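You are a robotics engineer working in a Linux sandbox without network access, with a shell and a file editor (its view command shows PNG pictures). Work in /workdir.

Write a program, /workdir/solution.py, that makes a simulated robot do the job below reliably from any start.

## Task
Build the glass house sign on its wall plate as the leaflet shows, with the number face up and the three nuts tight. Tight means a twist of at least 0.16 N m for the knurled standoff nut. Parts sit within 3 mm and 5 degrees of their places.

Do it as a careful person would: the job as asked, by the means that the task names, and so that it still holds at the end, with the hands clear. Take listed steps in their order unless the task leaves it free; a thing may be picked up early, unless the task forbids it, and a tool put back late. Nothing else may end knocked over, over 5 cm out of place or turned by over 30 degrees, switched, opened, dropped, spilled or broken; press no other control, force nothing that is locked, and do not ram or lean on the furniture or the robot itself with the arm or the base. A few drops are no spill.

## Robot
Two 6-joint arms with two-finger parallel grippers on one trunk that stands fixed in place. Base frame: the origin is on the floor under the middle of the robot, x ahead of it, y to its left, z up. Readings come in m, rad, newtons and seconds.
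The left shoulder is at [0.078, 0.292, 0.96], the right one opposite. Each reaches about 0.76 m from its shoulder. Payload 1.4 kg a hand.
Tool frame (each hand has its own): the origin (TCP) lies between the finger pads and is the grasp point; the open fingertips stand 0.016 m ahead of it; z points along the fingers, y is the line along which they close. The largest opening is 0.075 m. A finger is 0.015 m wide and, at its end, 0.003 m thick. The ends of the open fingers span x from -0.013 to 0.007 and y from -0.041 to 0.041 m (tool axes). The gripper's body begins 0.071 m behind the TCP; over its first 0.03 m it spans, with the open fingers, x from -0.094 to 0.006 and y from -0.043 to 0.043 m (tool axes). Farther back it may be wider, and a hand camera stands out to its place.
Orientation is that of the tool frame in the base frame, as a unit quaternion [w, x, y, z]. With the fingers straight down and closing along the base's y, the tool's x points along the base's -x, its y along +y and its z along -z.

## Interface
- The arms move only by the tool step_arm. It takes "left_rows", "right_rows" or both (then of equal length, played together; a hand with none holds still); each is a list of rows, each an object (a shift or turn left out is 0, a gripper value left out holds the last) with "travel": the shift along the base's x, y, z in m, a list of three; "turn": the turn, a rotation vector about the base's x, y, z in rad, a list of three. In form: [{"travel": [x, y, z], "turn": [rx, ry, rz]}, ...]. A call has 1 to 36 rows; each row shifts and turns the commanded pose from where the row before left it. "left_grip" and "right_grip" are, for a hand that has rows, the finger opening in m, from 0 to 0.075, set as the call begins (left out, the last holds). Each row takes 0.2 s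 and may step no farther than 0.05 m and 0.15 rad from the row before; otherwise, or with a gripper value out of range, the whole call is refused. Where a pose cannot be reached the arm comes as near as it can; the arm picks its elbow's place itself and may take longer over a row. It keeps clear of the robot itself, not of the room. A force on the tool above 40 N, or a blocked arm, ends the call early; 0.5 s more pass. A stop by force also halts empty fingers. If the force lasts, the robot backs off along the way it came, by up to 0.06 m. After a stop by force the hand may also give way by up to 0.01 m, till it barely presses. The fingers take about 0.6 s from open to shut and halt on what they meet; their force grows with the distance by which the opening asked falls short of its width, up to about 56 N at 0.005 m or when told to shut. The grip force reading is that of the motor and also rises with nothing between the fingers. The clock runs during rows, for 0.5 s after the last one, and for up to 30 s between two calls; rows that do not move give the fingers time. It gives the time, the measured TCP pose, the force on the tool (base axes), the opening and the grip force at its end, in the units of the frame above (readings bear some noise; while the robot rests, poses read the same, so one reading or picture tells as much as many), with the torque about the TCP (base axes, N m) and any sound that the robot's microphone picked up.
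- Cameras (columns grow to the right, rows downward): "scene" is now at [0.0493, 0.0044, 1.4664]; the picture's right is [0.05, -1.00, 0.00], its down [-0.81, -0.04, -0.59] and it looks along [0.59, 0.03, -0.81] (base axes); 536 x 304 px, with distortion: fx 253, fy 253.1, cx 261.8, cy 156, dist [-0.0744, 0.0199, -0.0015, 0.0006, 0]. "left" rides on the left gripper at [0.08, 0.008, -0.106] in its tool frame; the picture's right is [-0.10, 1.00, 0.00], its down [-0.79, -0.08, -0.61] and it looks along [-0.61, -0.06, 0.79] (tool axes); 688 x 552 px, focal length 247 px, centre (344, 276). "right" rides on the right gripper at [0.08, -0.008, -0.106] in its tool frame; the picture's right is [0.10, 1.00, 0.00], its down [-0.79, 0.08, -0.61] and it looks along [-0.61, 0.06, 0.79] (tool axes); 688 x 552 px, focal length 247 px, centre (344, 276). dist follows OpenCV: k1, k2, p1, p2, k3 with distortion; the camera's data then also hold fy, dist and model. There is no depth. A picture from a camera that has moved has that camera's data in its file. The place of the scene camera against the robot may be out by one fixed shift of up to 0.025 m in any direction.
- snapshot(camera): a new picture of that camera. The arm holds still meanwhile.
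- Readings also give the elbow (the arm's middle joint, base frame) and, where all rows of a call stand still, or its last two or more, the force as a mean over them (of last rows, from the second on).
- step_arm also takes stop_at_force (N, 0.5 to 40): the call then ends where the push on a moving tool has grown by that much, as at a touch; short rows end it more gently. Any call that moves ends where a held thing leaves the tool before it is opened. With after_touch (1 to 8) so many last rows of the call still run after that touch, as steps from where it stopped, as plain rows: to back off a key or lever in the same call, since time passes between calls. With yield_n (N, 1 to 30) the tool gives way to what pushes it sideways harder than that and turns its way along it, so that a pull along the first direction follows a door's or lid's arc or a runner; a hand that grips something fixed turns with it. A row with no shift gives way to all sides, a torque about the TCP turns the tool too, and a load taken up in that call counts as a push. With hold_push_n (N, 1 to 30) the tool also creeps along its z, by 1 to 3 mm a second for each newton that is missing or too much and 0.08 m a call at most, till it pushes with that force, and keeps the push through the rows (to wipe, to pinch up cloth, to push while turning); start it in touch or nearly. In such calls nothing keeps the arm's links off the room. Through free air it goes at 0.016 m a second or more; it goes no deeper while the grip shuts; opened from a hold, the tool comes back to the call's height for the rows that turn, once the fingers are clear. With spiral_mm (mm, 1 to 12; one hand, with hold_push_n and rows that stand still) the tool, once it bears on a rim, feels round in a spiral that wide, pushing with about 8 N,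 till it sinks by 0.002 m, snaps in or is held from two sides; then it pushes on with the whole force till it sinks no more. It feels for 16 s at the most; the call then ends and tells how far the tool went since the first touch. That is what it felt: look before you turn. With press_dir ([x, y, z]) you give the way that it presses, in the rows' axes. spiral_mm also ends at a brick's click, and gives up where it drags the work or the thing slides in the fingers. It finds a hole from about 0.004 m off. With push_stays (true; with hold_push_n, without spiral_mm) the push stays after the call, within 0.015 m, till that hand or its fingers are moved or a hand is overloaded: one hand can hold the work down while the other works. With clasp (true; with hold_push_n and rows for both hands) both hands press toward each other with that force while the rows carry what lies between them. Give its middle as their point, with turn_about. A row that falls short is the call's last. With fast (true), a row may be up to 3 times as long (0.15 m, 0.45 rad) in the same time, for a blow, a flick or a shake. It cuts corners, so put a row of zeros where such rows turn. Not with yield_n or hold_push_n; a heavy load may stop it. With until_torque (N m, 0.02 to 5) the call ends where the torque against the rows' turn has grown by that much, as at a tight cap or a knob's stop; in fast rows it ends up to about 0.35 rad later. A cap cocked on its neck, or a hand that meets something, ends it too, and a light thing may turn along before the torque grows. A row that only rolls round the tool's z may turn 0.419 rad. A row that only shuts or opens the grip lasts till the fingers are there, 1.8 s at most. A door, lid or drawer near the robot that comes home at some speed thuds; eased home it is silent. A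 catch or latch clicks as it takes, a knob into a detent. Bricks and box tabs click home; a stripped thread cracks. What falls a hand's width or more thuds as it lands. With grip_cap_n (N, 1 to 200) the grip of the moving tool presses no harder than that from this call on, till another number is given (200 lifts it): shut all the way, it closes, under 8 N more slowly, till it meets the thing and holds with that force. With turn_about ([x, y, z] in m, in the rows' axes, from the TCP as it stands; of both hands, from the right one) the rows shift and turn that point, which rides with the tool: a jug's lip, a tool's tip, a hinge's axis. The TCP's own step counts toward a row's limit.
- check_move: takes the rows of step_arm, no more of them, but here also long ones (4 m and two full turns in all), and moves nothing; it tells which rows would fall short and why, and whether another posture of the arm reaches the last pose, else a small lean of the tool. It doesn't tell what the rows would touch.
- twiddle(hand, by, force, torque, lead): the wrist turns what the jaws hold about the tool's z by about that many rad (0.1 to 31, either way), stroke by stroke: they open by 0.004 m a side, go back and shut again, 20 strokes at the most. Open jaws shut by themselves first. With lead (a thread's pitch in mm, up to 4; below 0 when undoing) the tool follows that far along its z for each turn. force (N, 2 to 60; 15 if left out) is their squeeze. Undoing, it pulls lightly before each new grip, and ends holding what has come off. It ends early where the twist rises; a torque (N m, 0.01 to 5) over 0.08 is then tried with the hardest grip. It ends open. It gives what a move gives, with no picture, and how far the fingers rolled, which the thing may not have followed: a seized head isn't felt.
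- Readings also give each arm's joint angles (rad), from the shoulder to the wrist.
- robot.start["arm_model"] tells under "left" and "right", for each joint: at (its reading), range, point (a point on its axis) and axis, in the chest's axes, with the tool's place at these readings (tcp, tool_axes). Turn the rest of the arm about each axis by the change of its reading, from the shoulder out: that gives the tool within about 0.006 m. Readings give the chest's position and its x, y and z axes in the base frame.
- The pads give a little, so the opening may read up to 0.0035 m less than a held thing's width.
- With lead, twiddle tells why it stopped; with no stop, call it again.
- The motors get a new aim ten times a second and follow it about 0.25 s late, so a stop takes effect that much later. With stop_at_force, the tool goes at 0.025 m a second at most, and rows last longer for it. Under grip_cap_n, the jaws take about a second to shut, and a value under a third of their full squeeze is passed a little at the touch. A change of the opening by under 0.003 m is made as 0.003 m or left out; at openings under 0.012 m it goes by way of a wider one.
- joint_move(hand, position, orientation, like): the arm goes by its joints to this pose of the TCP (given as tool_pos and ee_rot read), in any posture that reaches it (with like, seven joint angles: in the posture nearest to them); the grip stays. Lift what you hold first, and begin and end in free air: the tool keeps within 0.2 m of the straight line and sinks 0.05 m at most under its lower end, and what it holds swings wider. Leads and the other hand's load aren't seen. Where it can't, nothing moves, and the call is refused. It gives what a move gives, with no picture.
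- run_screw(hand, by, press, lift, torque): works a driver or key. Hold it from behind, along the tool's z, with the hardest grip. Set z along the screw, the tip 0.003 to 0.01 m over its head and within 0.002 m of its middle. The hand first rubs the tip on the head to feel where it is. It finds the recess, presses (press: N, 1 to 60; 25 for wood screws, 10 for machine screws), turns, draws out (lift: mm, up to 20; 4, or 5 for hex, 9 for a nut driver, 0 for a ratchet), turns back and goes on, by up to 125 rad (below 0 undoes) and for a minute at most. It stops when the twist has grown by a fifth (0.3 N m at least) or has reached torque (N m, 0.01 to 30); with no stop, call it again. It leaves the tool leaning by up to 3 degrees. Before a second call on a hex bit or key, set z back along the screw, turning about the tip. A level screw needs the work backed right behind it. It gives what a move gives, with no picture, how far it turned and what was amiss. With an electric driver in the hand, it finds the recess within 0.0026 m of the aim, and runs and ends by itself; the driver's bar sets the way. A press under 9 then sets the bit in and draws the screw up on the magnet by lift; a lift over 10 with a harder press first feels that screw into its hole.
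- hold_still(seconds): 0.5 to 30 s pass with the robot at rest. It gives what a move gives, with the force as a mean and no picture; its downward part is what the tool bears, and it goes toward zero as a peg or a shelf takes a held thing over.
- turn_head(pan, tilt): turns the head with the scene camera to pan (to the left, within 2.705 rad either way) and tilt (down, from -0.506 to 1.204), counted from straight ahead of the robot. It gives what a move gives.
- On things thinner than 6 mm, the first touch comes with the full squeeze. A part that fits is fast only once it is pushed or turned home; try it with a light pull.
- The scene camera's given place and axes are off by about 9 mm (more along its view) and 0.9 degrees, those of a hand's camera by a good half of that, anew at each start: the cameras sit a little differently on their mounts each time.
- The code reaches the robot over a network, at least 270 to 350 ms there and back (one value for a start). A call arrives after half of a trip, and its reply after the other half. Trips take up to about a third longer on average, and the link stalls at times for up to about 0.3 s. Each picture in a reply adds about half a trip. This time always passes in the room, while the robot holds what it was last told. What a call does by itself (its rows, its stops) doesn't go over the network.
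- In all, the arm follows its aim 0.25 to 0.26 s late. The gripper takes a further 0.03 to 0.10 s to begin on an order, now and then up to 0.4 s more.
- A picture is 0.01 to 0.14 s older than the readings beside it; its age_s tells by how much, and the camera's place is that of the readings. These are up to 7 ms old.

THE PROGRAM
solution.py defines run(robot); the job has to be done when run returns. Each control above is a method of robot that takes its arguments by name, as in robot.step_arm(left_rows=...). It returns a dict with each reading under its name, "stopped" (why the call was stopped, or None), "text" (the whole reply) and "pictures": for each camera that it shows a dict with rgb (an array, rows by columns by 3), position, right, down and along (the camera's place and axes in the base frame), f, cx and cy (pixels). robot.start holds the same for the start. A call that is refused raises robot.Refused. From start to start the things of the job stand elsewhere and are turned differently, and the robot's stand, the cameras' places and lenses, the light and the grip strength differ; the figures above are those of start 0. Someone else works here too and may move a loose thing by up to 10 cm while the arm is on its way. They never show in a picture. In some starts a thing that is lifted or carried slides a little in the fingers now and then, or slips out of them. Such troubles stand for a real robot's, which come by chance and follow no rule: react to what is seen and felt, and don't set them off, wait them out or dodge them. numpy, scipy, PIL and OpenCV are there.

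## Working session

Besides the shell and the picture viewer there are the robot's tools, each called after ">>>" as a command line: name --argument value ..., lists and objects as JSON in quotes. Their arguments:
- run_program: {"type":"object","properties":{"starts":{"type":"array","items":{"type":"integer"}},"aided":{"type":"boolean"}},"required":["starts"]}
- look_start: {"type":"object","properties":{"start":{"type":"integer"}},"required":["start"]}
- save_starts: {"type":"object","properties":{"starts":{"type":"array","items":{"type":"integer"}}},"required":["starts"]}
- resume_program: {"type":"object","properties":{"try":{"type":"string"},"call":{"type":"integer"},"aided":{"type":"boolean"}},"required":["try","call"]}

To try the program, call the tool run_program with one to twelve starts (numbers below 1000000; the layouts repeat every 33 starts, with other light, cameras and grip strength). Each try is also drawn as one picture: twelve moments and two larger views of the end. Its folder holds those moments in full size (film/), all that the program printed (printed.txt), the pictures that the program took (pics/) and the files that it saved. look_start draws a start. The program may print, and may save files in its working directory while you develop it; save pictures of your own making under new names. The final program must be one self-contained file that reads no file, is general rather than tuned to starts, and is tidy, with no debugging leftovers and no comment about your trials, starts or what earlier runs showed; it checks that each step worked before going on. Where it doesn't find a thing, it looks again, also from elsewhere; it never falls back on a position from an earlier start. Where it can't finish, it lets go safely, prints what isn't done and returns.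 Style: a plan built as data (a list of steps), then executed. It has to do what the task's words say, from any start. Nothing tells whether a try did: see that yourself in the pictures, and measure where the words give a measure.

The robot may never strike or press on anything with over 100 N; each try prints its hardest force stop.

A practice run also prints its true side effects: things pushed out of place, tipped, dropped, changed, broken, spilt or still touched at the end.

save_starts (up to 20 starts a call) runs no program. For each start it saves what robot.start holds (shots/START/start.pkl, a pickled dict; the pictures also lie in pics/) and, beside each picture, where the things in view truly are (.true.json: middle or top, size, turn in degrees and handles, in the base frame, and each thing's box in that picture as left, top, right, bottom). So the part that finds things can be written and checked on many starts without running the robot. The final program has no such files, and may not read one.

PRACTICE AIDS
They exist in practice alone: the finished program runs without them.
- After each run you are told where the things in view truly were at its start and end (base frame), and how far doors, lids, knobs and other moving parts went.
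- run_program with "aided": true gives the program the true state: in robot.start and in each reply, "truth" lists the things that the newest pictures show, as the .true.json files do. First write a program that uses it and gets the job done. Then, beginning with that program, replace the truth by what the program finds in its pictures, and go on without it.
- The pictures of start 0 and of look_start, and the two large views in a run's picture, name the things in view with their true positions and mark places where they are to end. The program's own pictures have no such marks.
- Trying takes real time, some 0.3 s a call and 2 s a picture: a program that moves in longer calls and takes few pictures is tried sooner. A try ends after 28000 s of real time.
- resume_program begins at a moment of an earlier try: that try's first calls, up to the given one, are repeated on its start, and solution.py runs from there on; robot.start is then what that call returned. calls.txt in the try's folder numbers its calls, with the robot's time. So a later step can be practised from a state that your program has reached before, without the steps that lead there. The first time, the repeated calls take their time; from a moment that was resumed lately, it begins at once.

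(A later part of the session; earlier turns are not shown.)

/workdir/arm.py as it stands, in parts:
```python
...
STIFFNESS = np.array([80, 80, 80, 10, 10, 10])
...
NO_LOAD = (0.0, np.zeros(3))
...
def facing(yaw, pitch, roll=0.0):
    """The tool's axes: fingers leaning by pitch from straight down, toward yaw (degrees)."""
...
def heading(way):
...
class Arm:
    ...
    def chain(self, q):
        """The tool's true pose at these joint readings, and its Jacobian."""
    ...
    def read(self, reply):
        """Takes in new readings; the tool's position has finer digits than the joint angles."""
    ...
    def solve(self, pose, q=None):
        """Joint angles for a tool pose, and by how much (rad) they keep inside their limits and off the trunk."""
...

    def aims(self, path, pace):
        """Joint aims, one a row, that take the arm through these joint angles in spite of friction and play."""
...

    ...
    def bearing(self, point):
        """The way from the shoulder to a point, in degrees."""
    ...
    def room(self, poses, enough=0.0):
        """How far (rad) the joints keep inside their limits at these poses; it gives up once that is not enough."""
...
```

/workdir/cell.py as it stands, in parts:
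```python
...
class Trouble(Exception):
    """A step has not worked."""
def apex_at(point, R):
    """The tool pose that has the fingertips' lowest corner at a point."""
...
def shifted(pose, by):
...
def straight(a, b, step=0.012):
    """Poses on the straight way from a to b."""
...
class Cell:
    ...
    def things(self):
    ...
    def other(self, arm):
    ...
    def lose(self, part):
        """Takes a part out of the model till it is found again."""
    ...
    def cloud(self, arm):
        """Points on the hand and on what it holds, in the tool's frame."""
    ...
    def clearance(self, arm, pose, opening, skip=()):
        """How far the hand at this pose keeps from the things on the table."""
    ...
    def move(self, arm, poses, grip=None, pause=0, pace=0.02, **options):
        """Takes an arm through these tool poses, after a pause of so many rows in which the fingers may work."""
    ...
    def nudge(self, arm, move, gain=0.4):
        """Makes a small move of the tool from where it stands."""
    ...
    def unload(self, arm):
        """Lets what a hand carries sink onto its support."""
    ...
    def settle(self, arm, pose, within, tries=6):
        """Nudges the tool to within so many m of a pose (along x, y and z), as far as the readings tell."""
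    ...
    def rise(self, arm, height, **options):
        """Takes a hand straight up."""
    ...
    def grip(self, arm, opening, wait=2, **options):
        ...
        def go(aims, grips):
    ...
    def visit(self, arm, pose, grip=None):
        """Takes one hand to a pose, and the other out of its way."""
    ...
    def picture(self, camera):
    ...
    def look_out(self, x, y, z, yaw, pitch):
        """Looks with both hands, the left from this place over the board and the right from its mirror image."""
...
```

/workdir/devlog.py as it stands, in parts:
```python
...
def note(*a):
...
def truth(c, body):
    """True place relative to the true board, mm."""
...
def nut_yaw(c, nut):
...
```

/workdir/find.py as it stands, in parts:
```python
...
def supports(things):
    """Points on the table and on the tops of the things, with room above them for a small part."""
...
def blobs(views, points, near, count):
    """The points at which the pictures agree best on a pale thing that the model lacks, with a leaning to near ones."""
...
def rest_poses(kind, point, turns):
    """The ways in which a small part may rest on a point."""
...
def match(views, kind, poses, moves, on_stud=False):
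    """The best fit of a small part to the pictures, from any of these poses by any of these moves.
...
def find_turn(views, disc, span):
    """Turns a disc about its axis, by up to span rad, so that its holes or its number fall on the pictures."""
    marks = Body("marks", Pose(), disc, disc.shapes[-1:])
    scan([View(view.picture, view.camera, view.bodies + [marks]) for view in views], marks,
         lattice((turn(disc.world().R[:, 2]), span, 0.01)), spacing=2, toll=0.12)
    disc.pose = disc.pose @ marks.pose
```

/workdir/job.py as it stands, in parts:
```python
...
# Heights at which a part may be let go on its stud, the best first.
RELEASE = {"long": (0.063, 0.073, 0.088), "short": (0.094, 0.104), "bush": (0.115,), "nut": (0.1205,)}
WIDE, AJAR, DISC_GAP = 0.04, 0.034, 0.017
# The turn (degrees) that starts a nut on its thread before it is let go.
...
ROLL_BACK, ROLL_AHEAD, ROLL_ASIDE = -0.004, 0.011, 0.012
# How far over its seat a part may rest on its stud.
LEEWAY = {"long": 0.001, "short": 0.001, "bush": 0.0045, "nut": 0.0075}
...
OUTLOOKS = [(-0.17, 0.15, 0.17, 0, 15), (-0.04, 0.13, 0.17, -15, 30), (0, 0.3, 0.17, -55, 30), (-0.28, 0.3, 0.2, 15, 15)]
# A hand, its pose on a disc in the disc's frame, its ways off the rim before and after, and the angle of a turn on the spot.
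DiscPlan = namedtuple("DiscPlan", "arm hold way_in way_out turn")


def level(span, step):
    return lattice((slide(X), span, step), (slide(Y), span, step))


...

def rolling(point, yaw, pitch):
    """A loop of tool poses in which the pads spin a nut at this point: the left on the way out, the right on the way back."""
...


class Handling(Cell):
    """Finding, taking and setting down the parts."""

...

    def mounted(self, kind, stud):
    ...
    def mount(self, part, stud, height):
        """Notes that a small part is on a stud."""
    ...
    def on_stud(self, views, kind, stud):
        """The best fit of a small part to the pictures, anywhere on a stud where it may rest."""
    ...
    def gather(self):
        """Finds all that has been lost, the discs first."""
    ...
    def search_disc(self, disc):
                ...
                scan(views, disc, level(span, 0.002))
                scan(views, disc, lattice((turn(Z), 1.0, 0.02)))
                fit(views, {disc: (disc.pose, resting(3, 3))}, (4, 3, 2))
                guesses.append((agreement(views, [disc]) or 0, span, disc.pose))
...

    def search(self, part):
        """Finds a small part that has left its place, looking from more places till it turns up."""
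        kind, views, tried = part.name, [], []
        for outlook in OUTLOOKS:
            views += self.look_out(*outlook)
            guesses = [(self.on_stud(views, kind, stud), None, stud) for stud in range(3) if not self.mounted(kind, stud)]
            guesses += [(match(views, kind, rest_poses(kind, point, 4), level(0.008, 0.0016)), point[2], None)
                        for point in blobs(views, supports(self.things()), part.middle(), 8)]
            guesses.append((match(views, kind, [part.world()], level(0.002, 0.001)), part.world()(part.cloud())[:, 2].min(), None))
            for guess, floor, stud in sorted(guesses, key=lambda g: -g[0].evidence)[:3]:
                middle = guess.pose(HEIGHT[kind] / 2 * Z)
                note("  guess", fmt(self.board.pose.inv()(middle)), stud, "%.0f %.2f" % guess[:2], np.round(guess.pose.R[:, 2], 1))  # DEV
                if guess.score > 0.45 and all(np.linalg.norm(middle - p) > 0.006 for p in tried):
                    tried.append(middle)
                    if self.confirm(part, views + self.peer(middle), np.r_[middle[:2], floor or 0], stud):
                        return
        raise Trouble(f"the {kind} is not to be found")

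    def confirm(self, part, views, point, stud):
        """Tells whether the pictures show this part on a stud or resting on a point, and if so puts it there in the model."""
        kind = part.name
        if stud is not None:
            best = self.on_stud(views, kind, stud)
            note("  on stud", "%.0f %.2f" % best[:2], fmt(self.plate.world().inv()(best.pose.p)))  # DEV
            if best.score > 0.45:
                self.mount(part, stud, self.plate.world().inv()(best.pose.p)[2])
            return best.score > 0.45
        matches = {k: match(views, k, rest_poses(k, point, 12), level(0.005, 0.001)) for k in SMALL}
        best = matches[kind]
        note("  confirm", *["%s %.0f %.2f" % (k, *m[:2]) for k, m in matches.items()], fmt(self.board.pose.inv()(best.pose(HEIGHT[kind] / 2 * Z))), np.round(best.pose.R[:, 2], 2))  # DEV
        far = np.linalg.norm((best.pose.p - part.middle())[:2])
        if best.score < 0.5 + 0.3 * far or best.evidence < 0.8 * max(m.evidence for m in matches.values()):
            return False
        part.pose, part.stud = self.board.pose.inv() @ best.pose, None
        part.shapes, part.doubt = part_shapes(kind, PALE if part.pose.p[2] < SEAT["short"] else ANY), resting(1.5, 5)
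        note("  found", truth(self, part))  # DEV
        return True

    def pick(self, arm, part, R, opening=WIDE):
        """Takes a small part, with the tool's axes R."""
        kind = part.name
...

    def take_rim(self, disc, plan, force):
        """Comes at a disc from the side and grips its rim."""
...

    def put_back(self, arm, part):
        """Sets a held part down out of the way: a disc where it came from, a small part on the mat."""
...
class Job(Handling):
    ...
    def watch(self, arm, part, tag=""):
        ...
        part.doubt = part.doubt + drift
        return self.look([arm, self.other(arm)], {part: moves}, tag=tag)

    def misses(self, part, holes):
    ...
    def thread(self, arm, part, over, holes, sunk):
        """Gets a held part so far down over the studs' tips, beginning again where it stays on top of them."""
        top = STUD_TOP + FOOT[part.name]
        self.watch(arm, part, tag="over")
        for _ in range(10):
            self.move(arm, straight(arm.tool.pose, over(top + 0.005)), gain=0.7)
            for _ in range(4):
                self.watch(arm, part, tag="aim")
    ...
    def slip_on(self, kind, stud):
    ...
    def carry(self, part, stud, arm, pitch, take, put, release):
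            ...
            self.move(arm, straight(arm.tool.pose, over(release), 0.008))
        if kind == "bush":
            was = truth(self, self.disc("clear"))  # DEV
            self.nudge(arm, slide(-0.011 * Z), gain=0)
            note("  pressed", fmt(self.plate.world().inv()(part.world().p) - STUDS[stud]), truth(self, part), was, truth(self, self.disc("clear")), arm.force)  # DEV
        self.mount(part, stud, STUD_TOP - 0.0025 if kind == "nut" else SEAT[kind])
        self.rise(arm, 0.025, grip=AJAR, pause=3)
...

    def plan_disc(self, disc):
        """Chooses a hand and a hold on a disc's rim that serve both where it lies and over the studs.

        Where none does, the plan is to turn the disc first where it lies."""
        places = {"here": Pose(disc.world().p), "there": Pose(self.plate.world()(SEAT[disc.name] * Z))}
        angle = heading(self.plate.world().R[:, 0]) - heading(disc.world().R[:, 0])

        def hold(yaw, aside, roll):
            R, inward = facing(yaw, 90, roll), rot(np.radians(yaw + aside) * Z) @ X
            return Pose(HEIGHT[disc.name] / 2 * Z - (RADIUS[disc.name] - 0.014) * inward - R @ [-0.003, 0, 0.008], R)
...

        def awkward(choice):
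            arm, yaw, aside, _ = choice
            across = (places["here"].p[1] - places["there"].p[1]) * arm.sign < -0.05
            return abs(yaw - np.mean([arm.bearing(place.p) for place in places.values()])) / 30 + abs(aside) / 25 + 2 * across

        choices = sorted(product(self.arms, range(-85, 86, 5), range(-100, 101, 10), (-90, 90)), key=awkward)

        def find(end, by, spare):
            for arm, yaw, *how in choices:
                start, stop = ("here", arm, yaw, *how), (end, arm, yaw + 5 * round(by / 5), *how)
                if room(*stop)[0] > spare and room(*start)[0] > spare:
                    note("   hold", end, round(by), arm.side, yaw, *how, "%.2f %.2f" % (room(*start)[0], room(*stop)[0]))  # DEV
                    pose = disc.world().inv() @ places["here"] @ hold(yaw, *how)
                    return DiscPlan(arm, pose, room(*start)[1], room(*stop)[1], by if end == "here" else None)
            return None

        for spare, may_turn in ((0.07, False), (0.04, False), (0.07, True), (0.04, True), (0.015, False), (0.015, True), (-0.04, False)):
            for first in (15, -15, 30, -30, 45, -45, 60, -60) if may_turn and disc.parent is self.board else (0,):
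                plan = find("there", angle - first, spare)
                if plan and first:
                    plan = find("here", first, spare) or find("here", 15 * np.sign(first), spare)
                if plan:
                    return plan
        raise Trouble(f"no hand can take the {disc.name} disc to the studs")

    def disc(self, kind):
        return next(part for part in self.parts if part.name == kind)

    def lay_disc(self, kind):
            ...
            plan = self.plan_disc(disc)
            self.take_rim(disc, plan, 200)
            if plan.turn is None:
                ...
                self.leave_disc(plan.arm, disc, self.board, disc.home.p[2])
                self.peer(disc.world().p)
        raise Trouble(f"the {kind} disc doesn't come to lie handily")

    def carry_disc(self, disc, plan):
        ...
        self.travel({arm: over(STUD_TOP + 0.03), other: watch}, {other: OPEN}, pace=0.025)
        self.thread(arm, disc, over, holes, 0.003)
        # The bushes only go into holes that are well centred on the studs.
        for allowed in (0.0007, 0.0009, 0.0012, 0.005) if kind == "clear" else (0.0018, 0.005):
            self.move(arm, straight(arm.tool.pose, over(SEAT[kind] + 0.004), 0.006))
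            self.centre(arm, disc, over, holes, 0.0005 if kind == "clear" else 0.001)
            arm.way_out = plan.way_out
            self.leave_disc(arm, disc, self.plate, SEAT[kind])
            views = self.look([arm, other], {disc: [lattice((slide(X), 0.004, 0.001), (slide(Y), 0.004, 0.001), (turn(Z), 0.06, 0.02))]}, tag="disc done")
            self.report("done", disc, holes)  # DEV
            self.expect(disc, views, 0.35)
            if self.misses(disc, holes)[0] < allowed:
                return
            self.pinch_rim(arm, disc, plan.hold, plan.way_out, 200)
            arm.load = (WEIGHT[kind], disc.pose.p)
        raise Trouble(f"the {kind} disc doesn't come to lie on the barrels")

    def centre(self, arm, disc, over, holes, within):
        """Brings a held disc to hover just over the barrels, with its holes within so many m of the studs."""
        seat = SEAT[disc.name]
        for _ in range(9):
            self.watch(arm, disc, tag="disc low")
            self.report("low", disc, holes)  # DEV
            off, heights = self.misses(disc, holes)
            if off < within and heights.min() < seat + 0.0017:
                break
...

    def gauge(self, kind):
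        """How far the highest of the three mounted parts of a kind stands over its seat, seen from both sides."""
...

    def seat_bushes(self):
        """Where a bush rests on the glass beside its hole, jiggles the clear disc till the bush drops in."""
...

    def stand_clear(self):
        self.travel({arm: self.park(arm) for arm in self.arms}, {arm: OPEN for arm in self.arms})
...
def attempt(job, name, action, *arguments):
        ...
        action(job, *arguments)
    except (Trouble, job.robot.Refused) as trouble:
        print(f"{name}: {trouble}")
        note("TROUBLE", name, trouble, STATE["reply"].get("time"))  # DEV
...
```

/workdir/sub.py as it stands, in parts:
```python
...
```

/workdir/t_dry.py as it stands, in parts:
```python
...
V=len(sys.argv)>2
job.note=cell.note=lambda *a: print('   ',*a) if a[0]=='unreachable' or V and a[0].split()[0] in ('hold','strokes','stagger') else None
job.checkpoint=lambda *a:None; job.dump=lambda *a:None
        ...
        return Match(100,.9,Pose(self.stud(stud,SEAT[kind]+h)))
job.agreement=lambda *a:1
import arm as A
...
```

```bash
cd /workdir; for s in 17 2 28 3 31 4 6 7 8; do echo "-- $s"; grep -E "^stroke " runs/021_start$s/dev.txt | awk '{ if ($2==8) printf "(%s) ", $6; else if ($4>-25 || $6>0.19) printf "%s:%s/%s ", $2,$4,$6; else printf "." }'; echo; done; tail -30 runs/021_start4/printed.txt; grep "gauge nut" runs/021_start*/dev.txt | cut -c6-100
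```

```text
-- 17
(0.04) (0.11) .....(0.07) (0.07) .....(0.09) (0.09) .....
-- 2
(0.05) (0.04) .....(0.06) (0.07) .....(0.08) (0.11) .....
-- 28
(0.09) (0.07) 40:-24/0.08 .40:-24/0.08 ..(0.08) (0.07) .....(0.06) (0.08) .....
-- 3
(0.09) (0.07) .....(0.06) (0.06) .....(0.06) (0.13) .....
-- 31
(0.11) (0.09) ..40:-24/0.09 .200:-24/0.10 (0.06) (0.08) .....(0.06) (0.04) .....
-- 4
(0.08) (0.06) 40:-20/0.05 40:-22/0.06 40:-20/0.04 40:-19/0.10 200:-20/0.06 (0.08) (0.08) .....(0.06) (0.06) .....
-- 6
(0.07) (0.09) .....(0.05) (0.06) .....(0.01) (0.04) .....
-- 7
(0.06) (0.05) .....(0.11) (0.05) .....(0.04) (0.09) .....
-- 8
(0.04) (0.08) .....(0.04) (0.07) .....(0.04) (0.06) .....
last look at the sign: a nut stands high on its stud
The sign is built and its nuts are tight.
021_start17/dev.txt:  gauge nut 0 115.6 37 0.54 true [ 50  -1 124] y57 t0
021_start17/dev.txt:  gauge nut 1 118.1 69 0.71 true [-25  43 126] y146 t0
021_start17/dev.txt:  gauge nut 2 117.6 51 0.61 true [-25 -44 125] y-104 t0
021_start17/dev.txt:  gauge nut 0 115.6 33 0.52 true [ 50  -1 124] y57 t0
021_start17/dev.txt:  gauge nut 1 118.1 63 0.67 true [-25  43 126] y146 t0
021_start17/dev.txt:  gauge nut 2 117.6 50 0.61 true [-25 -44 125] y-104 t0
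021_start17/dev.txt:  gauge nut 0 115.6 35 0.53 true [ 50  -1 124] y57 t0
021_start17/dev.txt:  gauge nut 1 118.1 68 0.70 true [-25  43 126] y146 t0
021_start17/dev.txt:  gauge nut 2 117.6 49 0.59 true [-25 -44 125] y-104 t0
021_start17/dev.txt:  gauge nut 0 115.6 33 0.52 true [ 50  -1 124] y57 t0
021_start17/dev.txt:  gauge nut 1 118.1 66 0.69 true [-25  43 126] y146 t0
021_start17/dev.txt:  gauge nut 2 117.6 54 0.63 true [-25 -44 125] y-104 t0
021_start2/dev.txt:  gauge nut 0 118.6 8 0.35 true [ 50  -1 126] y-149 t0
021_start2/dev.txt:  gauge nut 1 117.6 59 0.65 true [-25  43 125] y43 t0
021_start2/dev.txt:  gauge nut 2 116.1 54 0.62 true [-25 -44 125] y-95 t0
021_start2/dev.txt:  gauge nut 0 115.1 5 0.33 true [ 50  -1 126] y-149 t0
021_start2/dev.txt:  gauge nut 1 117.6 61 0.65 true [-25  43 125] y43 t0
021_start2/dev.txt:  gauge nut 2 117.6 56 0.62 true [-25 -44 125] y-95 t0
021_start2/dev.txt:  gauge nut 0 118.6 5 0.33 true [ 50  -1 126] y-149 t0
021_start2/dev.txt:  gauge nut 1 117.6 59 0.65 true [-25  43 125] y43 t0
021_start2/dev.txt:  gauge nut 2 117.6 54 0.62 true [-25 -44 125] y-95 t0
021_start2/dev.txt:  gauge nut 0 115.6 3 0.32 true [ 50  -1 126] y-149 t0
021_start2/dev.txt:  gauge nut 1 117.6 58 0.64 true [-25  43 125] y43 t0
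021_start2/dev.txt:  gauge nut 2 117.6 53 0.61 true [-25 -44 125] y-95 t0
021_start28/dev.txt:  gauge nut 0 118.5 18 0.42 true [ 50  -1 126] y77 t0
021_start28/dev.txt:  gauge nut 1 115.6 43 0.56 true [-25  43 124] y86 t0
021_start28/dev.txt:  gauge nut 2 118.5 52 0.62 true [-25 -44 126] y171 t0
021_start28/dev.txt:  gauge nut 0 118.1 21 0.44 true [ 50  -1 126] y77 t0
021_start28/dev.txt:  gauge nut 1 117.6 42 0.56 true [-25  43 124] y86 t0
021_start28/dev.txt:  gauge nut 2 118.5 56 0.64 true [-25 -44 126] y171 t0
021_start28/dev.txt:  gauge nut 0 115.6 18 0.42 true [ 50  -1 126] y77 t0
021_start28/dev.txt:  gauge nut 1 115.6 35 0.52 true [-25  43 124] y86 t0
021_start28/dev.txt:  gauge nut 2 118.5 48 0.60 true [-25 -44 126] y171 t0
021_start28/dev.txt:  gauge nut 0 118.5 22 0.45 true [ 50  -1 126] y77 t0
021_start28/dev.txt:  gauge nut 1 115.6 43 0.56 true [-25  43 124] y86 t0
021_start28/dev.txt:  gauge nut 2 118.5 55 0.64 true [-25 -44 126] y171 t0
021_start3/dev.txt:  gauge nut 0 115.6 11 0.38 true [ 50  -1 125] y135 t0
021_start3/dev.txt:  gauge nut 1 117.6 52 0.61 true [-25  43 125] y-114 t0
021_start3/dev.txt:  gauge nut 2 117.6 60 0.67 true [-25 -44 125] y167 t0
021_start3/dev.txt:  gauge nut 0 115.6 11 0.37 true [ 50  -1 125] y135 t0
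021_start3/dev.txt:  gauge nut 1 117.6 49 0.59 true [-25  43 125] y-114 t0
021_start3/dev.txt:  gauge nut 2 118.1 61 0.67 true [-25 -44 125] y167 t0
021_start3/dev.txt:  gauge nut 0 115.6 11 0.37 true [ 50  -1 125] y135 t0
021_start3/dev.txt:  gauge nut 1 117.6 48 0.59 true [-25  43 125] y-114 t0
021_start3/dev.txt:  gauge nut 2 117.6 58 0.66 true [-25 -44 125] y167 t0
021_start3/dev.txt:  gauge nut 0 115.6 13 0.39 true [ 50  -1 125] y135 t0
021_start3/dev.txt:  gauge nut 1 117.6 50 0.60 true [-25  43 125] y-114 t0
021_start3/dev.txt:  gauge nut 2 118.1 61 0.67 true [-25 -44 125] y167 t0
021_start31/dev.txt:  gauge nut 0 117.6 19 0.43 true [ 50  -1 125] y-149 t0
021_start31/dev.txt:  gauge nut 1 118.1 66 0.70 true [-25  43 125] y30 t0
021_start31/dev.txt:  gauge nut 2 118.1 43 0.57 true [-25 -44 125] y-84 t0
021_start31/dev.txt:  gauge nut 0 118.1 18 0.42 true [ 50  -1 125] y-149 t0
021_start31/dev.txt:  gauge nut 1 118.1 67 0.72 true [-25  43 125] y30 t0
021_start31/dev.txt:  gauge nut 2 115.6 44 0.57 true [-25 -44 125] y-84 t0
021_start31/dev.txt:  gauge nut 0 118.1 21 0.44 true [ 50  -1 125] y-149 t0
021_start31/dev.txt:  gauge nut 1 118.1 64 0.70 true [-25  43 125] y30 t0
021_start31/dev.txt:  gauge nut 2 118.1 41 0.56 true [-25 -44 125] y-84 t0
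021_start31/dev.txt:  gauge nut 0 118.1 17 0.41 true [ 50  -1 125] y-149 t0
021_start31/dev.txt:  gauge nut 1 118.1 64 0.69 true [-25  43 125] y30 t0
021_start31/dev.txt:  gauge nut 2 117.6 43 0.57 true [-25 -44 125] y-84 t0
021_start4/dev.txt:  gauge nut 0 116.1 40 0.57 true [ 50  -1 125] y-74 t0
021_start4/dev.txt:  gauge nut 1 115.6 41 0.55 true [-25  43 124] y65 t0
021_start4/dev.txt:  gauge nut 2 119.5 33 0.50 true [-25 -44 126] y-14 t0
021_start4/dev.txt:  gauge nut 0 116.1 45 0.60 true [ 50  -1 125] y-74 t0
021_start4/dev.txt:  gauge nut 1 115.6 46 0.58 true [-25  43 124] y65 t0
021_start4/dev.txt:  gauge nut 2 117.1 36 0.52 true [-25 -44 126] y-14 t0
021_start6/dev.txt:  gauge nut 0 118.1 23 0.45 true [ 50  -1 125] y-53 t0
021_start6/dev.txt:  gauge nut 1 118.1 54 0.63 true [-25  42 125] y-114 t0
021_start6/dev.txt:  gauge nut 2 118.1 55 0.63 true [-25 -44 125] y-53 t0
021_start6/dev.txt:  gauge nut 0 118.1 24 0.46 true [ 50  -1 125] y-53 t0
021_start6/dev.txt:  gauge nut 1 117.6 54 0.63 true [-25  42 125] y-114 t0
021_start6/dev.txt:  gauge nut 2 118.1 54 0.62 true [-25 -44 125] y-53 t0
021_start6/dev.txt:  gauge nut 0 118.6 24 0.46 true [ 50  -1 125] y-53 t0
021_start6/dev.txt:  gauge nut 1 118.1 52 0.62 true [-25  42 125] y-114 t0
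021_start6/dev.txt:  gauge nut 2 118.1 57 0.64 true [-25 -44 125] y-53 t0
021_start6/dev.txt:  gauge nut 0 118.1 28 0.48 true [ 50  -1 125] y-53 t0
021_start6/dev.txt:  gauge nut 1 117.6 55 0.64 true [-25  42 125] y-114 t0
021_start6/dev.txt:  gauge nut 2 118.1 57 0.63 true [-25 -44 125] y-53 t0
021_start7/dev.txt:  gauge nut 0 117.6 14 0.39 true [ 50  -1 125] y-139 t0
021_start7/dev.txt:  gauge nut 1 118.1 50 0.59 true [-25  43 126] y144 t0
021_start7/dev.txt:  gauge nut 2 116.6 46 0.57 true [-25 -44 125] y-10 t0
021_start7/dev.txt:  gauge nut 0 115.6 16 0.40 true [ 50  -1 125] y-139 t0
021_start7/dev.txt:  gauge nut 1 118.5 51 0.60 true [-25  43 126] y144 t0
021_start7/dev.txt:  gauge nut 2 116.6 47 0.57 true [-25 -44 125] y-10 t0
021_start7/dev.txt:  gauge nut 0 115.6 17 0.40 true [ 50  -1 125] y-139 t0
021_start7/dev.txt:  gauge nut 1 118.1 52 0.60 true [-25  43 126] y144 t0
021_start7/dev.txt:  gauge nut 2 116.6 41 0.53 true [-25 -44 125] y-10 t0
021_start7/dev.txt:  gauge nut 0 115.6 17 0.41 true [ 50  -1 125] y-139 t0
021_start7/dev.txt:  gauge nut 1 118.5 54 0.61 true [-25  43 126] y144 t0
021_start7/dev.txt:  gauge nut 2 116.6 45 0.56 true [-25 -44 125] y-10 t0
021_start8/dev.txt:  gauge nut 0 115.6 14 0.39 true [ 50  -1 125] y126 t0
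021_start8/dev.txt:  gauge nut 1 116.1 46 0.58 true [-25  43 125] y165 t0
021_start8/dev.txt:  gauge nut 2 119.0 56 0.63 true [-25 -44 126] y-72 t0
021_start8/dev.txt:  gauge nut 0 117.6 12 0.38 true [ 50  -1 125] y126 t0
021_start8/dev.txt:  gauge nut 1 117.6 45 0.57 true [-25  43 125] y165 t0
021_start8/dev.txt:  gauge nut 2 119.0 55 0.62 true [-25 -44 126] y-72 t0
021_start8/dev.txt:  gauge nut 0 115.6 14 0.39 true [ 50  -1 125] y126 t0
021_start8/dev.txt:  gauge nut 1 117.6 46 0.58 true [-25  43 125] y165 t0
021_start8/dev.txt:  gauge nut 2 119.0 58 0.63 true [-25 -44 126] y-72 t0
021_start8/dev.txt:  gauge nut 0 115.6 18 0.42 true [ 50  -1 125] y126 t0
021_start8/dev.txt:  gauge nut 1 117.6 50 0.60 true [-25  43 125] y165 t0
021_start8/dev.txt:  gauge nut 2 118.5 55 0.62 true [-25 -44 126] y-72 t0
```

```bash
cd /workdir; mkdir -p old/v6; cp *.py old/v6/; cat > tmp/edit1.py <<'EOF'
import re
from sub import sub
s=open('job.py').read()
def cut(a,b,new):
    global s
    i=s.index(a); j=s.index(b,i)
    s=s[:i]+new+s[j:]
cut('RELEASE = {','# How far over its seat','''RELEASE = {"long": (0.063, 0.073, 0.088), "short": (0.094, 0.104), "bush": (0.115,), "nut": (0.1205,),
           "green": (SEAT["green"], 0.098), "clear": (SEAT["clear"], 0.111)}
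# Finger openings: to take a small part, to let it go, to come at a disc's rim and to leave it.
WIDE, AJAR, RIM_WIDE, RIM_AJAR = 0.04, 0.034, 0.028, 0.017
# The turn (degrees) that starts a nut on its thread before it is let go.
FIRST_TURN = -20
ASIDE = np.array([0, 25, -25, 50, -50, 75, -75, 100, -100])
# The thread's pitch, and the twist that a nut is given, with a margin over the 0.16 N m that count as tight.
LEAD, TWIST = 0.001, 0.2
# The forces with which a fingertip presses on the clear disc and drags it.
PRESS, DRAG = 6, 5
''')
cut('# A hand, its pose on a disc','\n\ndef level','''# A hand, its pose on a disc in the disc's frame, its ways off the rim before and after,
# and either the height at which it lets go on the studs or the angle of a turn on the spot.
DiscPlan = namedtuple("DiscPlan", "arm hold way_in way_out release turn")
''')
cut('def rolling(','class Handling','')
cut('    def search(self, part):','    def pick(','''    def search(self, part):
        """Finds a small part that has left its place, looking from more places till it shows plainly."""
        finds = []
        for find in self.finds(part):
            finds.append(find)
            if find[0].evidence > 75 or find[1] is not None:
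                break
        if not finds:
            raise Trouble(f"the {part.name} is not to be found")
        best, stud = max(finds, key=lambda find: (find[1] is not None, find[0].evidence))
        if stud is not None:
            self.mount(part, stud, self.plate.world().inv()(best.pose.p)[2])
            return
        part.pose, part.stud = self.board.pose.inv() @ best.pose, None
        part.shapes, part.doubt = part_shapes(part.name, PALE if part.pose.p[2] < SEAT["short"] else ANY), resting(1.5, 5)
        note("  found", truth(self, part))  # DEV

    def finds(self, part):
        """The places, each with its stud if any, where a lost small part still seems to be on a closer look."""
        kind, views, tried = part.name, [], []
        for outlook in OUTLOOKS:
            views += self.look_out(*outlook)
            guesses = [(self.on_stud(views, kind, stud), None, stud) for stud in range(3) if not self.mounted(kind, stud)]
            guesses += [(match(views, kind, rest_poses(kind, point, 4), level(0.008, 0.0016)), point[2], None)
                        for point in blobs(views, supports(self.things()), part.middle(), 8)]
            guesses.append((match(views, kind, [part.world()], level(0.002, 0.001)), part.world()(part.cloud())[:, 2].min(), None))
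            for guess, floor, stud in sorted(guesses, key=lambda g: -g[0].evidence)[:3]:
                middle = guess.pose(HEIGHT[kind] / 2 * Z)
                note("  guess", fmt(self.board.pose.inv()(middle)), stud, "%.0f %.2f" % guess[:2], np.round(guess.pose.R[:, 2], 1))  # DEV
                if guess.score > 0.45 and all(np.linalg.norm(middle - p) > 0.006 for p in tried):
                    tried.append(middle)
                    best = self.confirm(part, views + self.peer(middle), np.r_[middle[:2], floor or 0], stud)
                    if best:
                        yield best, stud

    def confirm(self, part, views, point, stud):
        """The fit of this part to the pictures, on a stud or resting on a point; None if it is poor or another kind fits better."""
        kind = part.name
        if stud is not None:
            best = self.on_stud(views, kind, stud)
            note("  on stud", "%.0f %.2f" % best[:2], fmt(self.plate.world().inv()(best.pose.p)))  # DEV
            return best if best.score > 0.45 else None
        matches = {k: match(views, k, rest_poses(k, point, 12), level(0.005, 0.001)) for k in SMALL}
        best = matches[kind]
        note("  confirm", *["%s %.0f %.2f" % (k, *m[:2]) for k, m in matches.items()], fmt(self.board.pose.inv()(best.pose(HEIGHT[kind] / 2 * Z))), np.round(best.pose.R[:, 2], 2))  # DEV
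        far = np.linalg.norm((best.pose.p - part.middle())[:2])
        return best if best.score > 0.5 + 0.3 * far and best.evidence > 0.8 * max(m.evidence for m in matches.values()) else None

''')
cut('    def take_rim(','    def put_back(','''    def take_rim(self, disc, plan):
        """Comes at a disc from the side, slides the fingers over its rim and shuts them."""
        arm, clear = plan.arm, plan.hold @ Pose(plan.way_in)
        self.visit(arm, shifted(disc.world() @ clear, 0.04 * Z), RIM_WIDE)
        self.expect(disc, self.look([arm], {disc: [level(0.012, 0.0015)]}, tag="disc hover"), 0.15)
        self.move(arm, straight(arm.tool.pose, disc.world() @ clear), gain=0.7)
        self.look([arm], {disc: []}, tag="disc near")
        disc.home = self.board.pose.inv() @ disc.world()
        self.settle(arm, disc.world() @ clear, 0.0025)
        arm.way_out = plan.way_in
        self.move(arm, straight(arm.tool.pose, disc.world() @ plan.hold), gain=0.5)
        self.look([arm], tag="disc at")
        self.settle(arm, disc.world() @ plan.hold, np.array([0.002, 0.002, 0.001]))
        self.grip(arm, 0, wait=4, grip_cap_n=200)
        note("  rim", truth(self, disc), "opening", arm.opening)  # DEV
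        if not -0.0036 < arm.opening - HEIGHT[disc.name] < 0.002:
            self.lose(disc)
            raise Trouble(f"the fingers have missed the {disc.name} disc")
        disc.hand_over(arm.tool, spread([1, 0.7, 1], [1.5, 0.7, 1.5]))

    def leave_rim(self, arm):
        """Opens the fingers on a disc's rim and draws them off it sideways."""
        pose, away, arm.way_out = arm.tool.pose, arm.tool.pose.R @ arm.way_out * [1, 1, 0], None
        self.grip(arm, RIM_AJAR)
        self.settle(arm, pose, np.array([0.004, 0.004, 0.002]))
        self.move(arm, straight(arm.tool.pose, shifted(pose, away), 0.006), gain=0.5)

    def leave_disc(self, arm, disc, parent, height):
        """Leaves a held disc lying at a height over the board or the plate, letting it sink first if it is nearly there."""
        if parent.world().inv()(disc.world().p)[2] < height + 0.006:
            self.unload(arm)
        arm.load = NO_LOAD
        disc.hand_over(parent, resting(1, 1))
        disc.pose = Pose([*disc.pose.p[:2], height], rot(heading(disc.pose.R[:, 0]) * np.pi / 180 * Z))
        self.leave_rim(arm)

''')
cut('    def plan_disc(','        def hold(yaw','''    def plan_disc(self, disc):
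        """Chooses a hand and a hold on a disc's rim that serve both where it lies and over the studs.

        Where none does, the plan is to turn the disc first where it lies."""
        places = {height: Pose(self.plate.world()(height * Z)) for height in RELEASE[disc.name]}
        places["here"], (low, high) = Pose(disc.world().p), RELEASE[disc.name]
        angle = heading(self.plate.world().R[:, 0]) - heading(disc.world().R[:, 0])

''')
cut('        def awkward(','    def disc(self','''        def awkward(choice):
            arm, yaw, aside, _ = choice
            across = (places["here"].p[1] - places[low].p[1]) * arm.sign < -0.05
            return abs(yaw - np.mean([arm.bearing(places[end].p) for end in ("here", low)])) / 30 + abs(aside) / 25 + 2 * across

        choices = sorted(product(self.arms, range(-85, 86, 5), range(-100, 101, 10), (-90, 90)), key=awkward)

        def find(end, by, spare):
            for arm, yaw, *how in choices:
                start, stop = ("here", arm, yaw, *how), (end, arm, yaw + 5 * round(by / 5), *how)
                if room(*stop)[0] > spare and room(*start)[0] > spare:
                    note("   hold", end, round(by), arm.side, yaw, *how, "%.2f %.2f" % (room(*start)[0], room(*stop)[0]))  # DEV
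                    pose = disc.world().inv() @ places["here"] @ hold(yaw, *how)
                    return DiscPlan(arm, pose, room(*start)[1], room(*stop)[1], *((None, by) if end == "here" else (end, None)))
            return None

        turns = (15, -15, 30, -30, 45, -45, 60, -60) if disc.parent is self.board else ()
        for spare, end, firsts in ((0.07, low, [0]), (0.04, low, [0]), (0.07, low, turns), (0.05, high, [0, *turns]), (0.04, low, turns),
                                   (0.015, low, [0]), (0.015, high, [0]), (0.015, low, turns), (-0.04, low, [0]), (-0.04, high, [0])):
            for first in firsts:
                plan = find(end, angle - first, spare)
                if plan and first:
                    plan = find("here", first, spare) or find("here", 15 * np.sign(first), spare)
                if plan:
                    return plan
        raise Trouble(f"no hand can take the {disc.name} disc to the studs")

''')
cut('        self.thread(arm, disc, over, holes, 0.003)','    def gauge(','''        self.thread(arm, disc, over, holes, 0.003)
        self.move(arm, straight(arm.tool.pose, over(plan.release + 0.004), 0.006))
        self.centre(arm, disc, over, holes, plan.release)
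        arm.way_out = plan.way_out
        self.leave_disc(arm, disc, self.plate, SEAT[kind])
        views = self.look([arm, other], {disc: [np.array([a + b for a in level(0.004, 0.001) for b in lattice((turn(Z), 0.06, 0.02))])]}, tag="disc done")
        self.report("done", disc, holes)  # DEV
        self.expect(disc, views, 0.35)
        if self.misses(disc, holes)[0] > 0.005:
            self.lose(disc)
            raise Trouble(f"the {kind} disc doesn't lie on the barrels")

    def centre(self, arm, disc, over, holes, height):
        """Brings a held disc to hover just over a height, with its holes well centred on the studs."""
        for _ in range(6):
            self.watch(arm, disc, tag="disc low")
            self.report("low", disc, holes)  # DEV
            off, heights = self.misses(disc, holes)
            if off < (0.0006 if disc.name == "clear" else 0.0012) and heights.min() < height + 0.0017:
                break
            hover = np.clip(heights.mean(), height + 0.0008, max(heights.mean() - 0.003, height + 0.0013))
            self.nudge(arm, over(hover).minus(arm.tool.pose) * np.repeat([0.8, 0.5], 3))

'''.replace("np.array([a + b for a in level(0.004, 0.001) for b in lattice((turn(Z), 0.06, 0.02))])","lattice((slide(X), 0.004, 0.001), (slide(Y), 0.004, 0.001), (turn(Z), 0.06, 0.02))"))
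cut('    def seat_bushes(','    def stand_clear(','''    def stir_glass(self, ways):
        """Lays the shut fingers on the middle of the clear disc and slides it to and fro along these ways (degrees)."""
        point = self.plate.world()((SEAT["clear"] + HEIGHT["clear"]) * Z)
        choices = ((arm, pitch, self.best_yaw(arm, [point + 0.04 * Z, point + 0.002 * Z], pitch, 0, [self.disc("clear")], spare))
                   for spare in (0.11, 0.06, 0.02) for pitch in (45, 50, 55, 60)
                   for arm in sorted(self.arms, key=lambda a: np.linalg.norm(a.pivots[0] - point)))
        arm, pitch, yaw = next((choice for choice in choices if choice[2] is not None), (None, None, None))
        if arm is None:
            raise Trouble("no hand gets to the middle of the glass")
        R = facing(yaw, pitch)
        self.visit(arm, apex_at(point + 0.025 * Z, R), 0)
        self.look([arm], tag="stir")
        self.move(arm, straight(arm.tool.pose, apex_at(point + 0.002 * Z, R)), gain=0.7)
        note("  stir", arm.side, pitch, round(yaw), fmt(arm.tool.pose.minus(apex_at(point, R))))  # DEV
        drags = [0 * X] + [side * rot(np.radians(way) * Z) @ X for way in ways for side in (1, -1)] + [0 * X]
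        stops = [arm.aim] + [arm.pushing(apex_at(point + 0.002 * drag, R), DRAG * drag - PRESS * Z) for drag in drags] + [arm.aim]
        if STATE.get("trace"):  # DEV
            for a, b in zip(stops, stops[1:]):  # DEV
                self.play({arm: list(np.linspace(a, b, 9)[1:])}); self.picture(arm.side)  # DEV
                note("   drag", fmt(arm.tool.pose.minus(apex_at(point, R))), arm.force, truth(self, self.disc("clear")), truth(self, self.plate), *[truth(self, self.mounted("bush", i)) for i in range(3)])  # DEV
            stops = [arm.aim] * 2  # DEV
        self.play({arm: [aim for a, b in zip(stops, stops[1:]) for aim in np.linspace(a, b, 9)[1:]]})
        self.rise(arm, 0.03)
        for body in (self.plate, self.disc("clear")):
            body.doubt = body.doubt + resting(1, 1)

    def seat_bushes(self):
        """Where a bush rests on the glass beside its hole, shifts the clear disc till the bush drops in."""
        self.lay_disc("clear")
        for stud in range(3):
            self.slip_on("bush", stud)
        for ways in ((0, 90), (135, 45), (60, 160, 110), None):
            if self.gauge("bush") < FOOT["bush"] / 2:
                for stud in range(3):
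                    self.mount(self.mounted("bush", stud), stud, SEAT["bush"])
                return
            if ways:
                self.stir_glass(ways)
        raise Trouble("a bush doesn't go into the glass")

    def plan_strokes(self, nut):
        """Chooses the hand, its lean and the widest range of yaws in which it can turn a nut."""
        choices = []
        points = [self.stud(nut.stud, height) for height in (STUD_TOP + 0.02, SEAT["nut"])]
        skip = [self.plate] + [part for part in self.parts if part.stud == nut.stud]
        for arm, pitch, spare in product(self.arms, (45, 50, 55, 60, 65), (0.11, 0.07, 0.04)):
            yaws = []
            for way in (1, -1):
                for yaw in arm.bearing(points[0]) + way * np.arange(0, 46, 5):
                    poses = [apex_at(point, facing(yaw, pitch)) for point in points]
                    if arm.room(poses, spare) < spare or self.clearance(arm, poses[1], AJAR, skip) < 0.004:
                        break
                    yaws.append(yaw)
            if len(yaws) > 5:
                choices.append((np.ptp(yaws) - pitch / 2 + 500 * spare, arm.side, pitch, max(yaws), min(yaws), spare))
        if not choices:
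            raise Trouble("no hand can turn the nut")
        _, side, pitch, first, last = max(choices)[:5]
        note("strokes", side, pitch, round(first), round(last), max(choices)[5])  # DEV
        return self.arms[side == "right"], pitch, first, last

    def screw_on(self, stud):
        """Puts a nut on a stud and turns it, stroke by stroke, till it holds against the pads with the twist asked for."""
        self.slip_on("nut", stud)
        nut = self.mounted("nut", stud)
        arm, pitch, first, last = self.plan_strokes(nut)
        descent = LEAD * (first - last) / 360

        def at(yaw):
            return apex_at(self.stud(stud, SEAT["nut"] + 0.004), facing(yaw, pitch))

        def round_to(end, grip, **options):
            start = heading(arm.tool.pose.R[:, 2])
            self.move(arm, [at(yaw) for yaw in np.linspace(start, end, int(abs(end - start) / 7.5) + 2)[1:]], grip, pace=0.045, **options)

        def stroke(force, look):
            """Turns the nut with this grip till the stroke ends or the pads slip, and gives the twist read at the end."""
            round_to(first, AJAR, pause=3, gain=0.5)
            if look:
                nut.doubt = nut.doubt + spread([0, 0, 1], 0)
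                self.expect(nut, self.look([arm], {nut: []}, tag="nut"), 0.15)
            self.settle(arm, at(first), 0.003)
            was = nut_yaw(self, nut)  # DEV
            round_to(last, 0, pause=5, wait=2, grip_cap_n=force)
            if arm.opening < 2 * RADIUS["nut"] - 0.0036:
                self.lose(nut)
                raise Trouble("the nut has come off its stud")
            nut.pose.p[2] = max(nut.pose.p[2] - descent, SEAT["nut"])
            twist = (arm.torque + np.cross(arm.tool.pose.p - self.stud(stud, 0), arm.force))[2]
            note("stroke", force, "nut %.0f" % ((nut_yaw(self, nut) - was - 10) % -360 + 10), "twist %.2f" % twist, "est %.1f" % (nut.pose.p[2] * 1e3), arm.force, STATE["reply"][arm.side + "_gripper_force"], truth(self, nut), truth(self, self.plate), STATE["reply"]["time"])  # DEV
            return twist

        self.visit(arm, shifted(at((first + last) / 2), 0.03 * Z), AJAR)
        self.look([arm], {nut: []}, tag="nut")
        self.move(arm, straight(arm.tool.pose, at((first + last) / 2)), gain=0.7)
        expected, held = (nut.pose.p[2] - SEAT["nut"] + LEAD) / descent, 0
        # A light grip can't pass on much twist, so the reading then shows the joints' friction.
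        idle = np.mean([stroke(8, True) for _ in range(2)])
        for count in range(int(expected + 3 * LEAD / descent)):
            held += stroke(48 if count < expected else 200, count % 6 == 5) > idle + TWIST
            if held == 2:
                self.grip(arm, AJAR, wait=4)
                self.rise(arm, 0.03)
                self.mount(nut, stud, SEAT["nut"])
                self.plate.doubt = self.plate.doubt + resting(0.7, 1.5)
                return
        raise Trouble("the nut doesn't come tight")

    def inspect(self):
        """Checks that the nuts are all the way down, and turns on any that seems not to be."""
        for _ in range(2):
            self.gather()
            for stud in range(3):
                nut = self.mounted("nut", stud)
                if not nut or nut.pose.p[2] > SEAT["nut"] + 0.002:
                    self.screw_on(stud)
            if self.gauge("nut") <= 0.002:
                return
        raise Trouble("a nut stands high on its stud")

''')
s=s.replace('DISC_GAP','RIM_AJAR').replace('self.take_rim(disc, plan, 200)','self.take_rim(disc, plan)')
open('job.py','w').write(s)
sub('job.py',
 ('''                self.peer(disc.world().p)
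''','''                find_turn(self.peer(disc.world().p), disc, 0.25)
'''),
 ('''        return self.look([arm, self.other(arm)], {part: moves}, tag=tag)
''','''        views = self.look([arm, self.other(arm)], {part: moves}, tag=tag)
        if part.name in POSTS:
            find_turn(views, part, 0.2)
'''),
 ('''                scan(views, disc, lattice((turn(Z), 1.0, 0.02)))
''','''                find_turn(views, disc, 1.0)
'''),
 ('''        for _ in range(10):
            self.move(arm, straight(arm.tool.pose, over(top + 0.005)), gain=0.7)
''','''        for twist in (0, 0, 4, -8, 12, -16, 20, -24, 12, 0):
            part.pose = part.pose @ Pose(R=rot(np.radians(twist) * Z))
            self.move(arm, straight(arm.tool.pose, over(top + 0.005)), gain=0.7)
'''),
 ('''        """Gets a held part so far down over the studs' tips, beginning again where it stays on top of them."""''',
  '''        """Gets a held part so far down over the studs' tips. Where it stays on top of them, it is turned a little and tried again."""'''),
 ('''        if kind == "bush":
            was = truth(self, self.disc("clear"))  # DEV
            self.nudge(arm, slide(-0.011 * Z), gain=0)
            note("  pressed", fmt(self.plate.world().inv()(part.world().p) - STUDS[stud]), truth(self, part), was, truth(self, self.disc("clear")), arm.force)  # DEV
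''',''),
 ('''    except (Trouble, job.robot.Refused) as trouble:
''','''    except Exception as trouble:
        if not isinstance(trouble, Trouble): note(__import__("traceback").format_exc())  # DEV
'''),
)
sub('find.py',
 ('''    marks = Body("marks", Pose(), disc, disc.shapes[-1:])
''','''    shown = disc.shapes[-1].fixed
    marks = Body("marks", Pose(), disc, [Marks(Edges(shown.points, shown.step, shown.out, ANY), Z)])
'''),
 ('spacing=2, toll=0.12)\n','spacing=1.5, toll=0.1)\n    if np.abs(marks.pose.minus(Pose())).max() > 1e-6: __import__("devlog").note("  turned", np.degrees(rotvec(marks.pose.R)[2]).round(1))  # DEV\n'))
sub('arm.py',
 ('''    def aims(self, path, pace):''','''    def pushing(self, pose, force):
        """The aim at which the fingertips, held up at this tool pose, push with a force."""
        q = self.solve(pose)[0]
        return np.clip(q + self.chain(q)[1].T @ np.r_[force, np.cross(0.016 * pose.R[:, 2], force)] / STIFFNESS, *self.limits.T)

    def aims(self, path, pace):'''))
sub('t_dry.py',("job.agreement=lambda *a:1","job.agreement=lambda *a:1; job.find_turn=lambda *a:None"),("job.note=cell.note=lambda *a: print('   ',*a) if a[0]=='unreachable' or","job.note=cell.note=lambda *a: print('   ',*a) if a[0]=='unreachable' or a[0].startswith('Traceback') or"),("('hold','strokes','stagger')","('hold','strokes','stir')"))
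EOF
PYTHONPATH=. python tmp/edit1.py && export OMP_NUM_THREADS=1 && (python t_dry.py 0 v > tmp/d0.txt 2>&1 & python t_dry.py 1 v > tmp/d1.txt 2>&1; wait); cat tmp/d0.txt tmp/d1.txt | cut -c1-150
```

```text
       hold 0.0834 -30 right 20 0 -90 0.08 0.08
       hold here 30 right 20 -40 90 0.08 0.08
       hold 0.0834 -30 right 20 0 -90 0.08 0.08
       hold 0.1047 0 right 60 50 90 0.08 0.08
      stir left 45 -34 [-0.0 0.0 2.0 ; -0.0 -0.0 -0.0]
    strokes right 45 76 -14 0.11
    strokes right 45 85 -5 0.11
    strokes right 45 77 -13 0.11
(0.5, 0) True sim 529 cpu 36
       hold 0.0834 0 left -65 -50 90 0.08 0.05
       hold 0.1047 0 right 60 50 90 0.08 0.08
      stir left 45 -31 [-0.0 0.0 2.0 ; -0.0 -0.0 -0.0]
    strokes right 55 74 -16 0.11
    strokes right 45 81 -9 0.11
    strokes right 45 74 -16 0.11
(0.55, 0) True sim 485 cpu 35
       hold 0.0834 0 left -50 20 -90 0.07 0.08
       hold 0.1047 0 right 50 30 90 0.08 0.08
      stir right 45 20 [-0.0 -0.0 2.0 ; 0.0 -0.0 -0.0]
    strokes right 55 59 -21 0.11
    strokes right 45 70 -20 0.11
    strokes right 45 62 -28 0.11
(0.6, -0.1) True sim 496 cpu 18
       hold 0.0834 0 left -35 0 -90 0.08 0.08
       hold 0.1047 0 right 35 0 90 0.08 0.07
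      stir right 50 23 [-0.0 -0.0 2.0 ; 0.0 -0.0 -0.0]
    strokes right 60 41 16 0.11
    strokes right 60 72 -18 0.11
    strokes right 50 65 -25 0.11
(0.65, -0.05) True sim 485 cpu 11
       hold 0.0834 -15 right -10 0 -90 0.08 0.07
       hold here 15 right 5 0 -90 0.08 0.08
       hold 0.0834 -15 right -10 0 -90 0.08 0.07
       hold 0.1047 15 right 45 50 90 0.08 0.08
       hold here -15 right 50 70 90 0.08 0.07
       hold 0.1047 15 right 45 50 90 0.08 0.08
      stir right 45 24 [-0.0 -0.0 2.0 ; 0.0 -0.0 -0.0]
    strokes right 45 67 -23 0.11
    strokes right 45 75 -15 0.11
    strokes right 45 66 -24 0.11
(0.5, -0.1) True sim 555 cpu 62
       hold 0.098 0 left -55 -70 -90 0.05 0.05
       hold 0.1047 0 right 65 30 90 0.08 0.08
      stir left 45 -24 [-0.0 0.0 2.0 ; -0.0 -0.0 -0.0]
    strokes left 45 23 -67 0.11
    strokes left 45 24 -66 0.11
    strokes right 45 86 -4 0.11
(0.5, 0.1) True sim 499 cpu 46
       hold 0.0834 -15 left -60 -40 90 0.08 0.08
       hold here 15 left -55 -40 -90 0.08 0.08
       hold 0.0834 -15 left -60 -40 90 0.08 0.08
       hold 0.1047 0 right 65 30 90 0.08 0.08
      stir left 45 -27 [-0.0 0.0 2.0 ; -0.0 -0.0 -0.0]
    strokes left 50 20 -70 0.11
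    strokes left 45 21 -69 0.11
    strokes right 45 78 -12 0.11
(0.55, 0.05) True sim 522 cpu 43
       hold 0.0834 0 left -55 30 -90 0.08 0.08
       hold 0.1047 0 right 55 -10 90 0.08 0.08
      stir left 45 -20 [-0.0 0.0 2.0 ; -0.0 -0.0 -0.0]
    strokes left 55 21 -59 0.11
    strokes left 45 28 -62 0.11
    strokes left 45 20 -70 0.11
(0.6, 0.1) True sim 497 cpu 17
       hold 0.0834 0 left -35 0 -90 0.08 0.08
       hold 0.1047 0 right 40 0 90 0.08 0.08
      stir left 45 -19 [-0.0 0.0 2.0 ; -0.0 -0.0 -0.0]
    strokes left 55 8 -42 0.07
    strokes left 45 30 -60 0.11
    strokes left 55 22 -68 0.11
(0.65, 0.1) True sim 510 cpu 11
       hold 0.0834 0 left -50 20 -90 0.08 0.08
       hold 0.1047 0 right 55 -10 90 0.08 0.08
      stir left 45 -29 [-0.0 0.0 2.0 ; -0.0 -0.0 -0.0]
    strokes right 55 52 2 0.11
    strokes left 45 19 -71 0.11
    strokes right 45 71 -19 0.11
(0.6, 0) True sim 481 cpu 17
```

```bash
cd /workdir; cat > solution.py <<'EOF'
import os, sys, traceback, pickle
os.environ["OMP_NUM_THREADS"] = "1"
sys.path.insert(0, "/workdir")
import job
from job import *


def run(robot):
    c, st = pickle.load(open("/workdir/runs/021_start0/ck_13.pkl", "rb"))
    c.robot = Spy(robot)
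    STATE.update(st)
    STATE["trace"] = True
    try:
        c.stir_glass((0, 90))
        c.gauge("bush")
    except Exception:
        note(traceback.format_exc())
EOF
```

```text
(no output)
```

>>> resume_program --try "021_start0" --call 394 --aided true

```text
start 0: the program ran to its end; ended at 568 s after 23 calls; force stops 0; side effects: none; picture: runs/023_start0/film.png
truly, at the start (base frame, m): green drilled disc middle [0.62, 0.235, 0.822], turned -90.0 degrees; clear number disc middle [0.62, -0.235, 0.822], turned -90.0 degrees; long standoff barrel middle [0.47, 0.206, 0.774], turned 0.0 degrees; short standoff barrel middle [0.47, 0.05, 0.768], turned 0.0 degrees; white nylon bush middle [0.47, -0.05, 0.772], turned 0.0 degrees; long standoff barrel middle [0.47, 0.258, 0.774], turned 0.0 degrees; short standoff barrel middle [0.47, 0.102, 0.768], turned 0.0 degrees; white nylon bush middle [0.47, -0.102, 0.772], turned 0.0 degrees; long standoff barrel middle [0.47, 0.31, 0.774], turned 0.0 degrees; short standoff barrel middle [0.47, 0.154, 0.768], turned 0.0 degrees; white nylon bush middle [0.47, -0.154, 0.772], turned 0.0 degrees; knurled standoff nut middle [0.47, -0.206, 0.767], turned 0.0 degrees; knurled standoff nut middle [0.47, -0.258, 0.767], turned 0.0 degrees; knurled standoff nut middle [0.47, -0.31, 0.767], turned 0.0 degrees; steel wall plate middle [0.612, 0.0, 0.847], turned -90.0 degrees; sign work board middle [0.58, 0.0, 0.78], turned -90.0 degrees
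truly, at the end (base frame, m): green drilled disc middle [0.6, 0.001, 0.846], turned -92.0 degrees; clear number disc middle [0.6, -0.001, 0.867], turned -91.0 degrees; short standoff barrel middle [0.65, -0.001, 0.857], turned 3.0 degrees; white nylon bush middle [0.65, -0.001, 0.87], turned -6.0 degrees; long standoff barrel middle [0.575, 0.044, 0.83], turned -24.0 degrees; short standoff barrel middle [0.575, 0.044, 0.857], turned 48.0 degrees; white nylon bush middle [0.575, 0.043, 0.87], turned 1.0 degrees; long standoff barrel middle [0.575, -0.043, 0.83], turned -37.0 degrees; short standoff barrel middle [0.574, -0.042, 0.857], turned -14.0 degrees; white nylon bush middle [0.574, -0.043, 0.87], turned 1.0 degrees; knurled standoff nut middle [0.47, -0.206, 0.767], turned 0.0 degrees; knurled standoff nut middle [0.47, -0.258, 0.767], turned 0.0 degrees; knurled standoff nut middle [0.47, -0.31, 0.767], turned 0.0 degrees; steel wall plate middle [0.613, 0.0, 0.847], turned -91.0 degrees; sign work board middle [0.58, 0.0, 0.78], turned -90.0 degrees; house sign leaflet middle [0.912, 0.041, 0.873], turned -95.0 degrees
```

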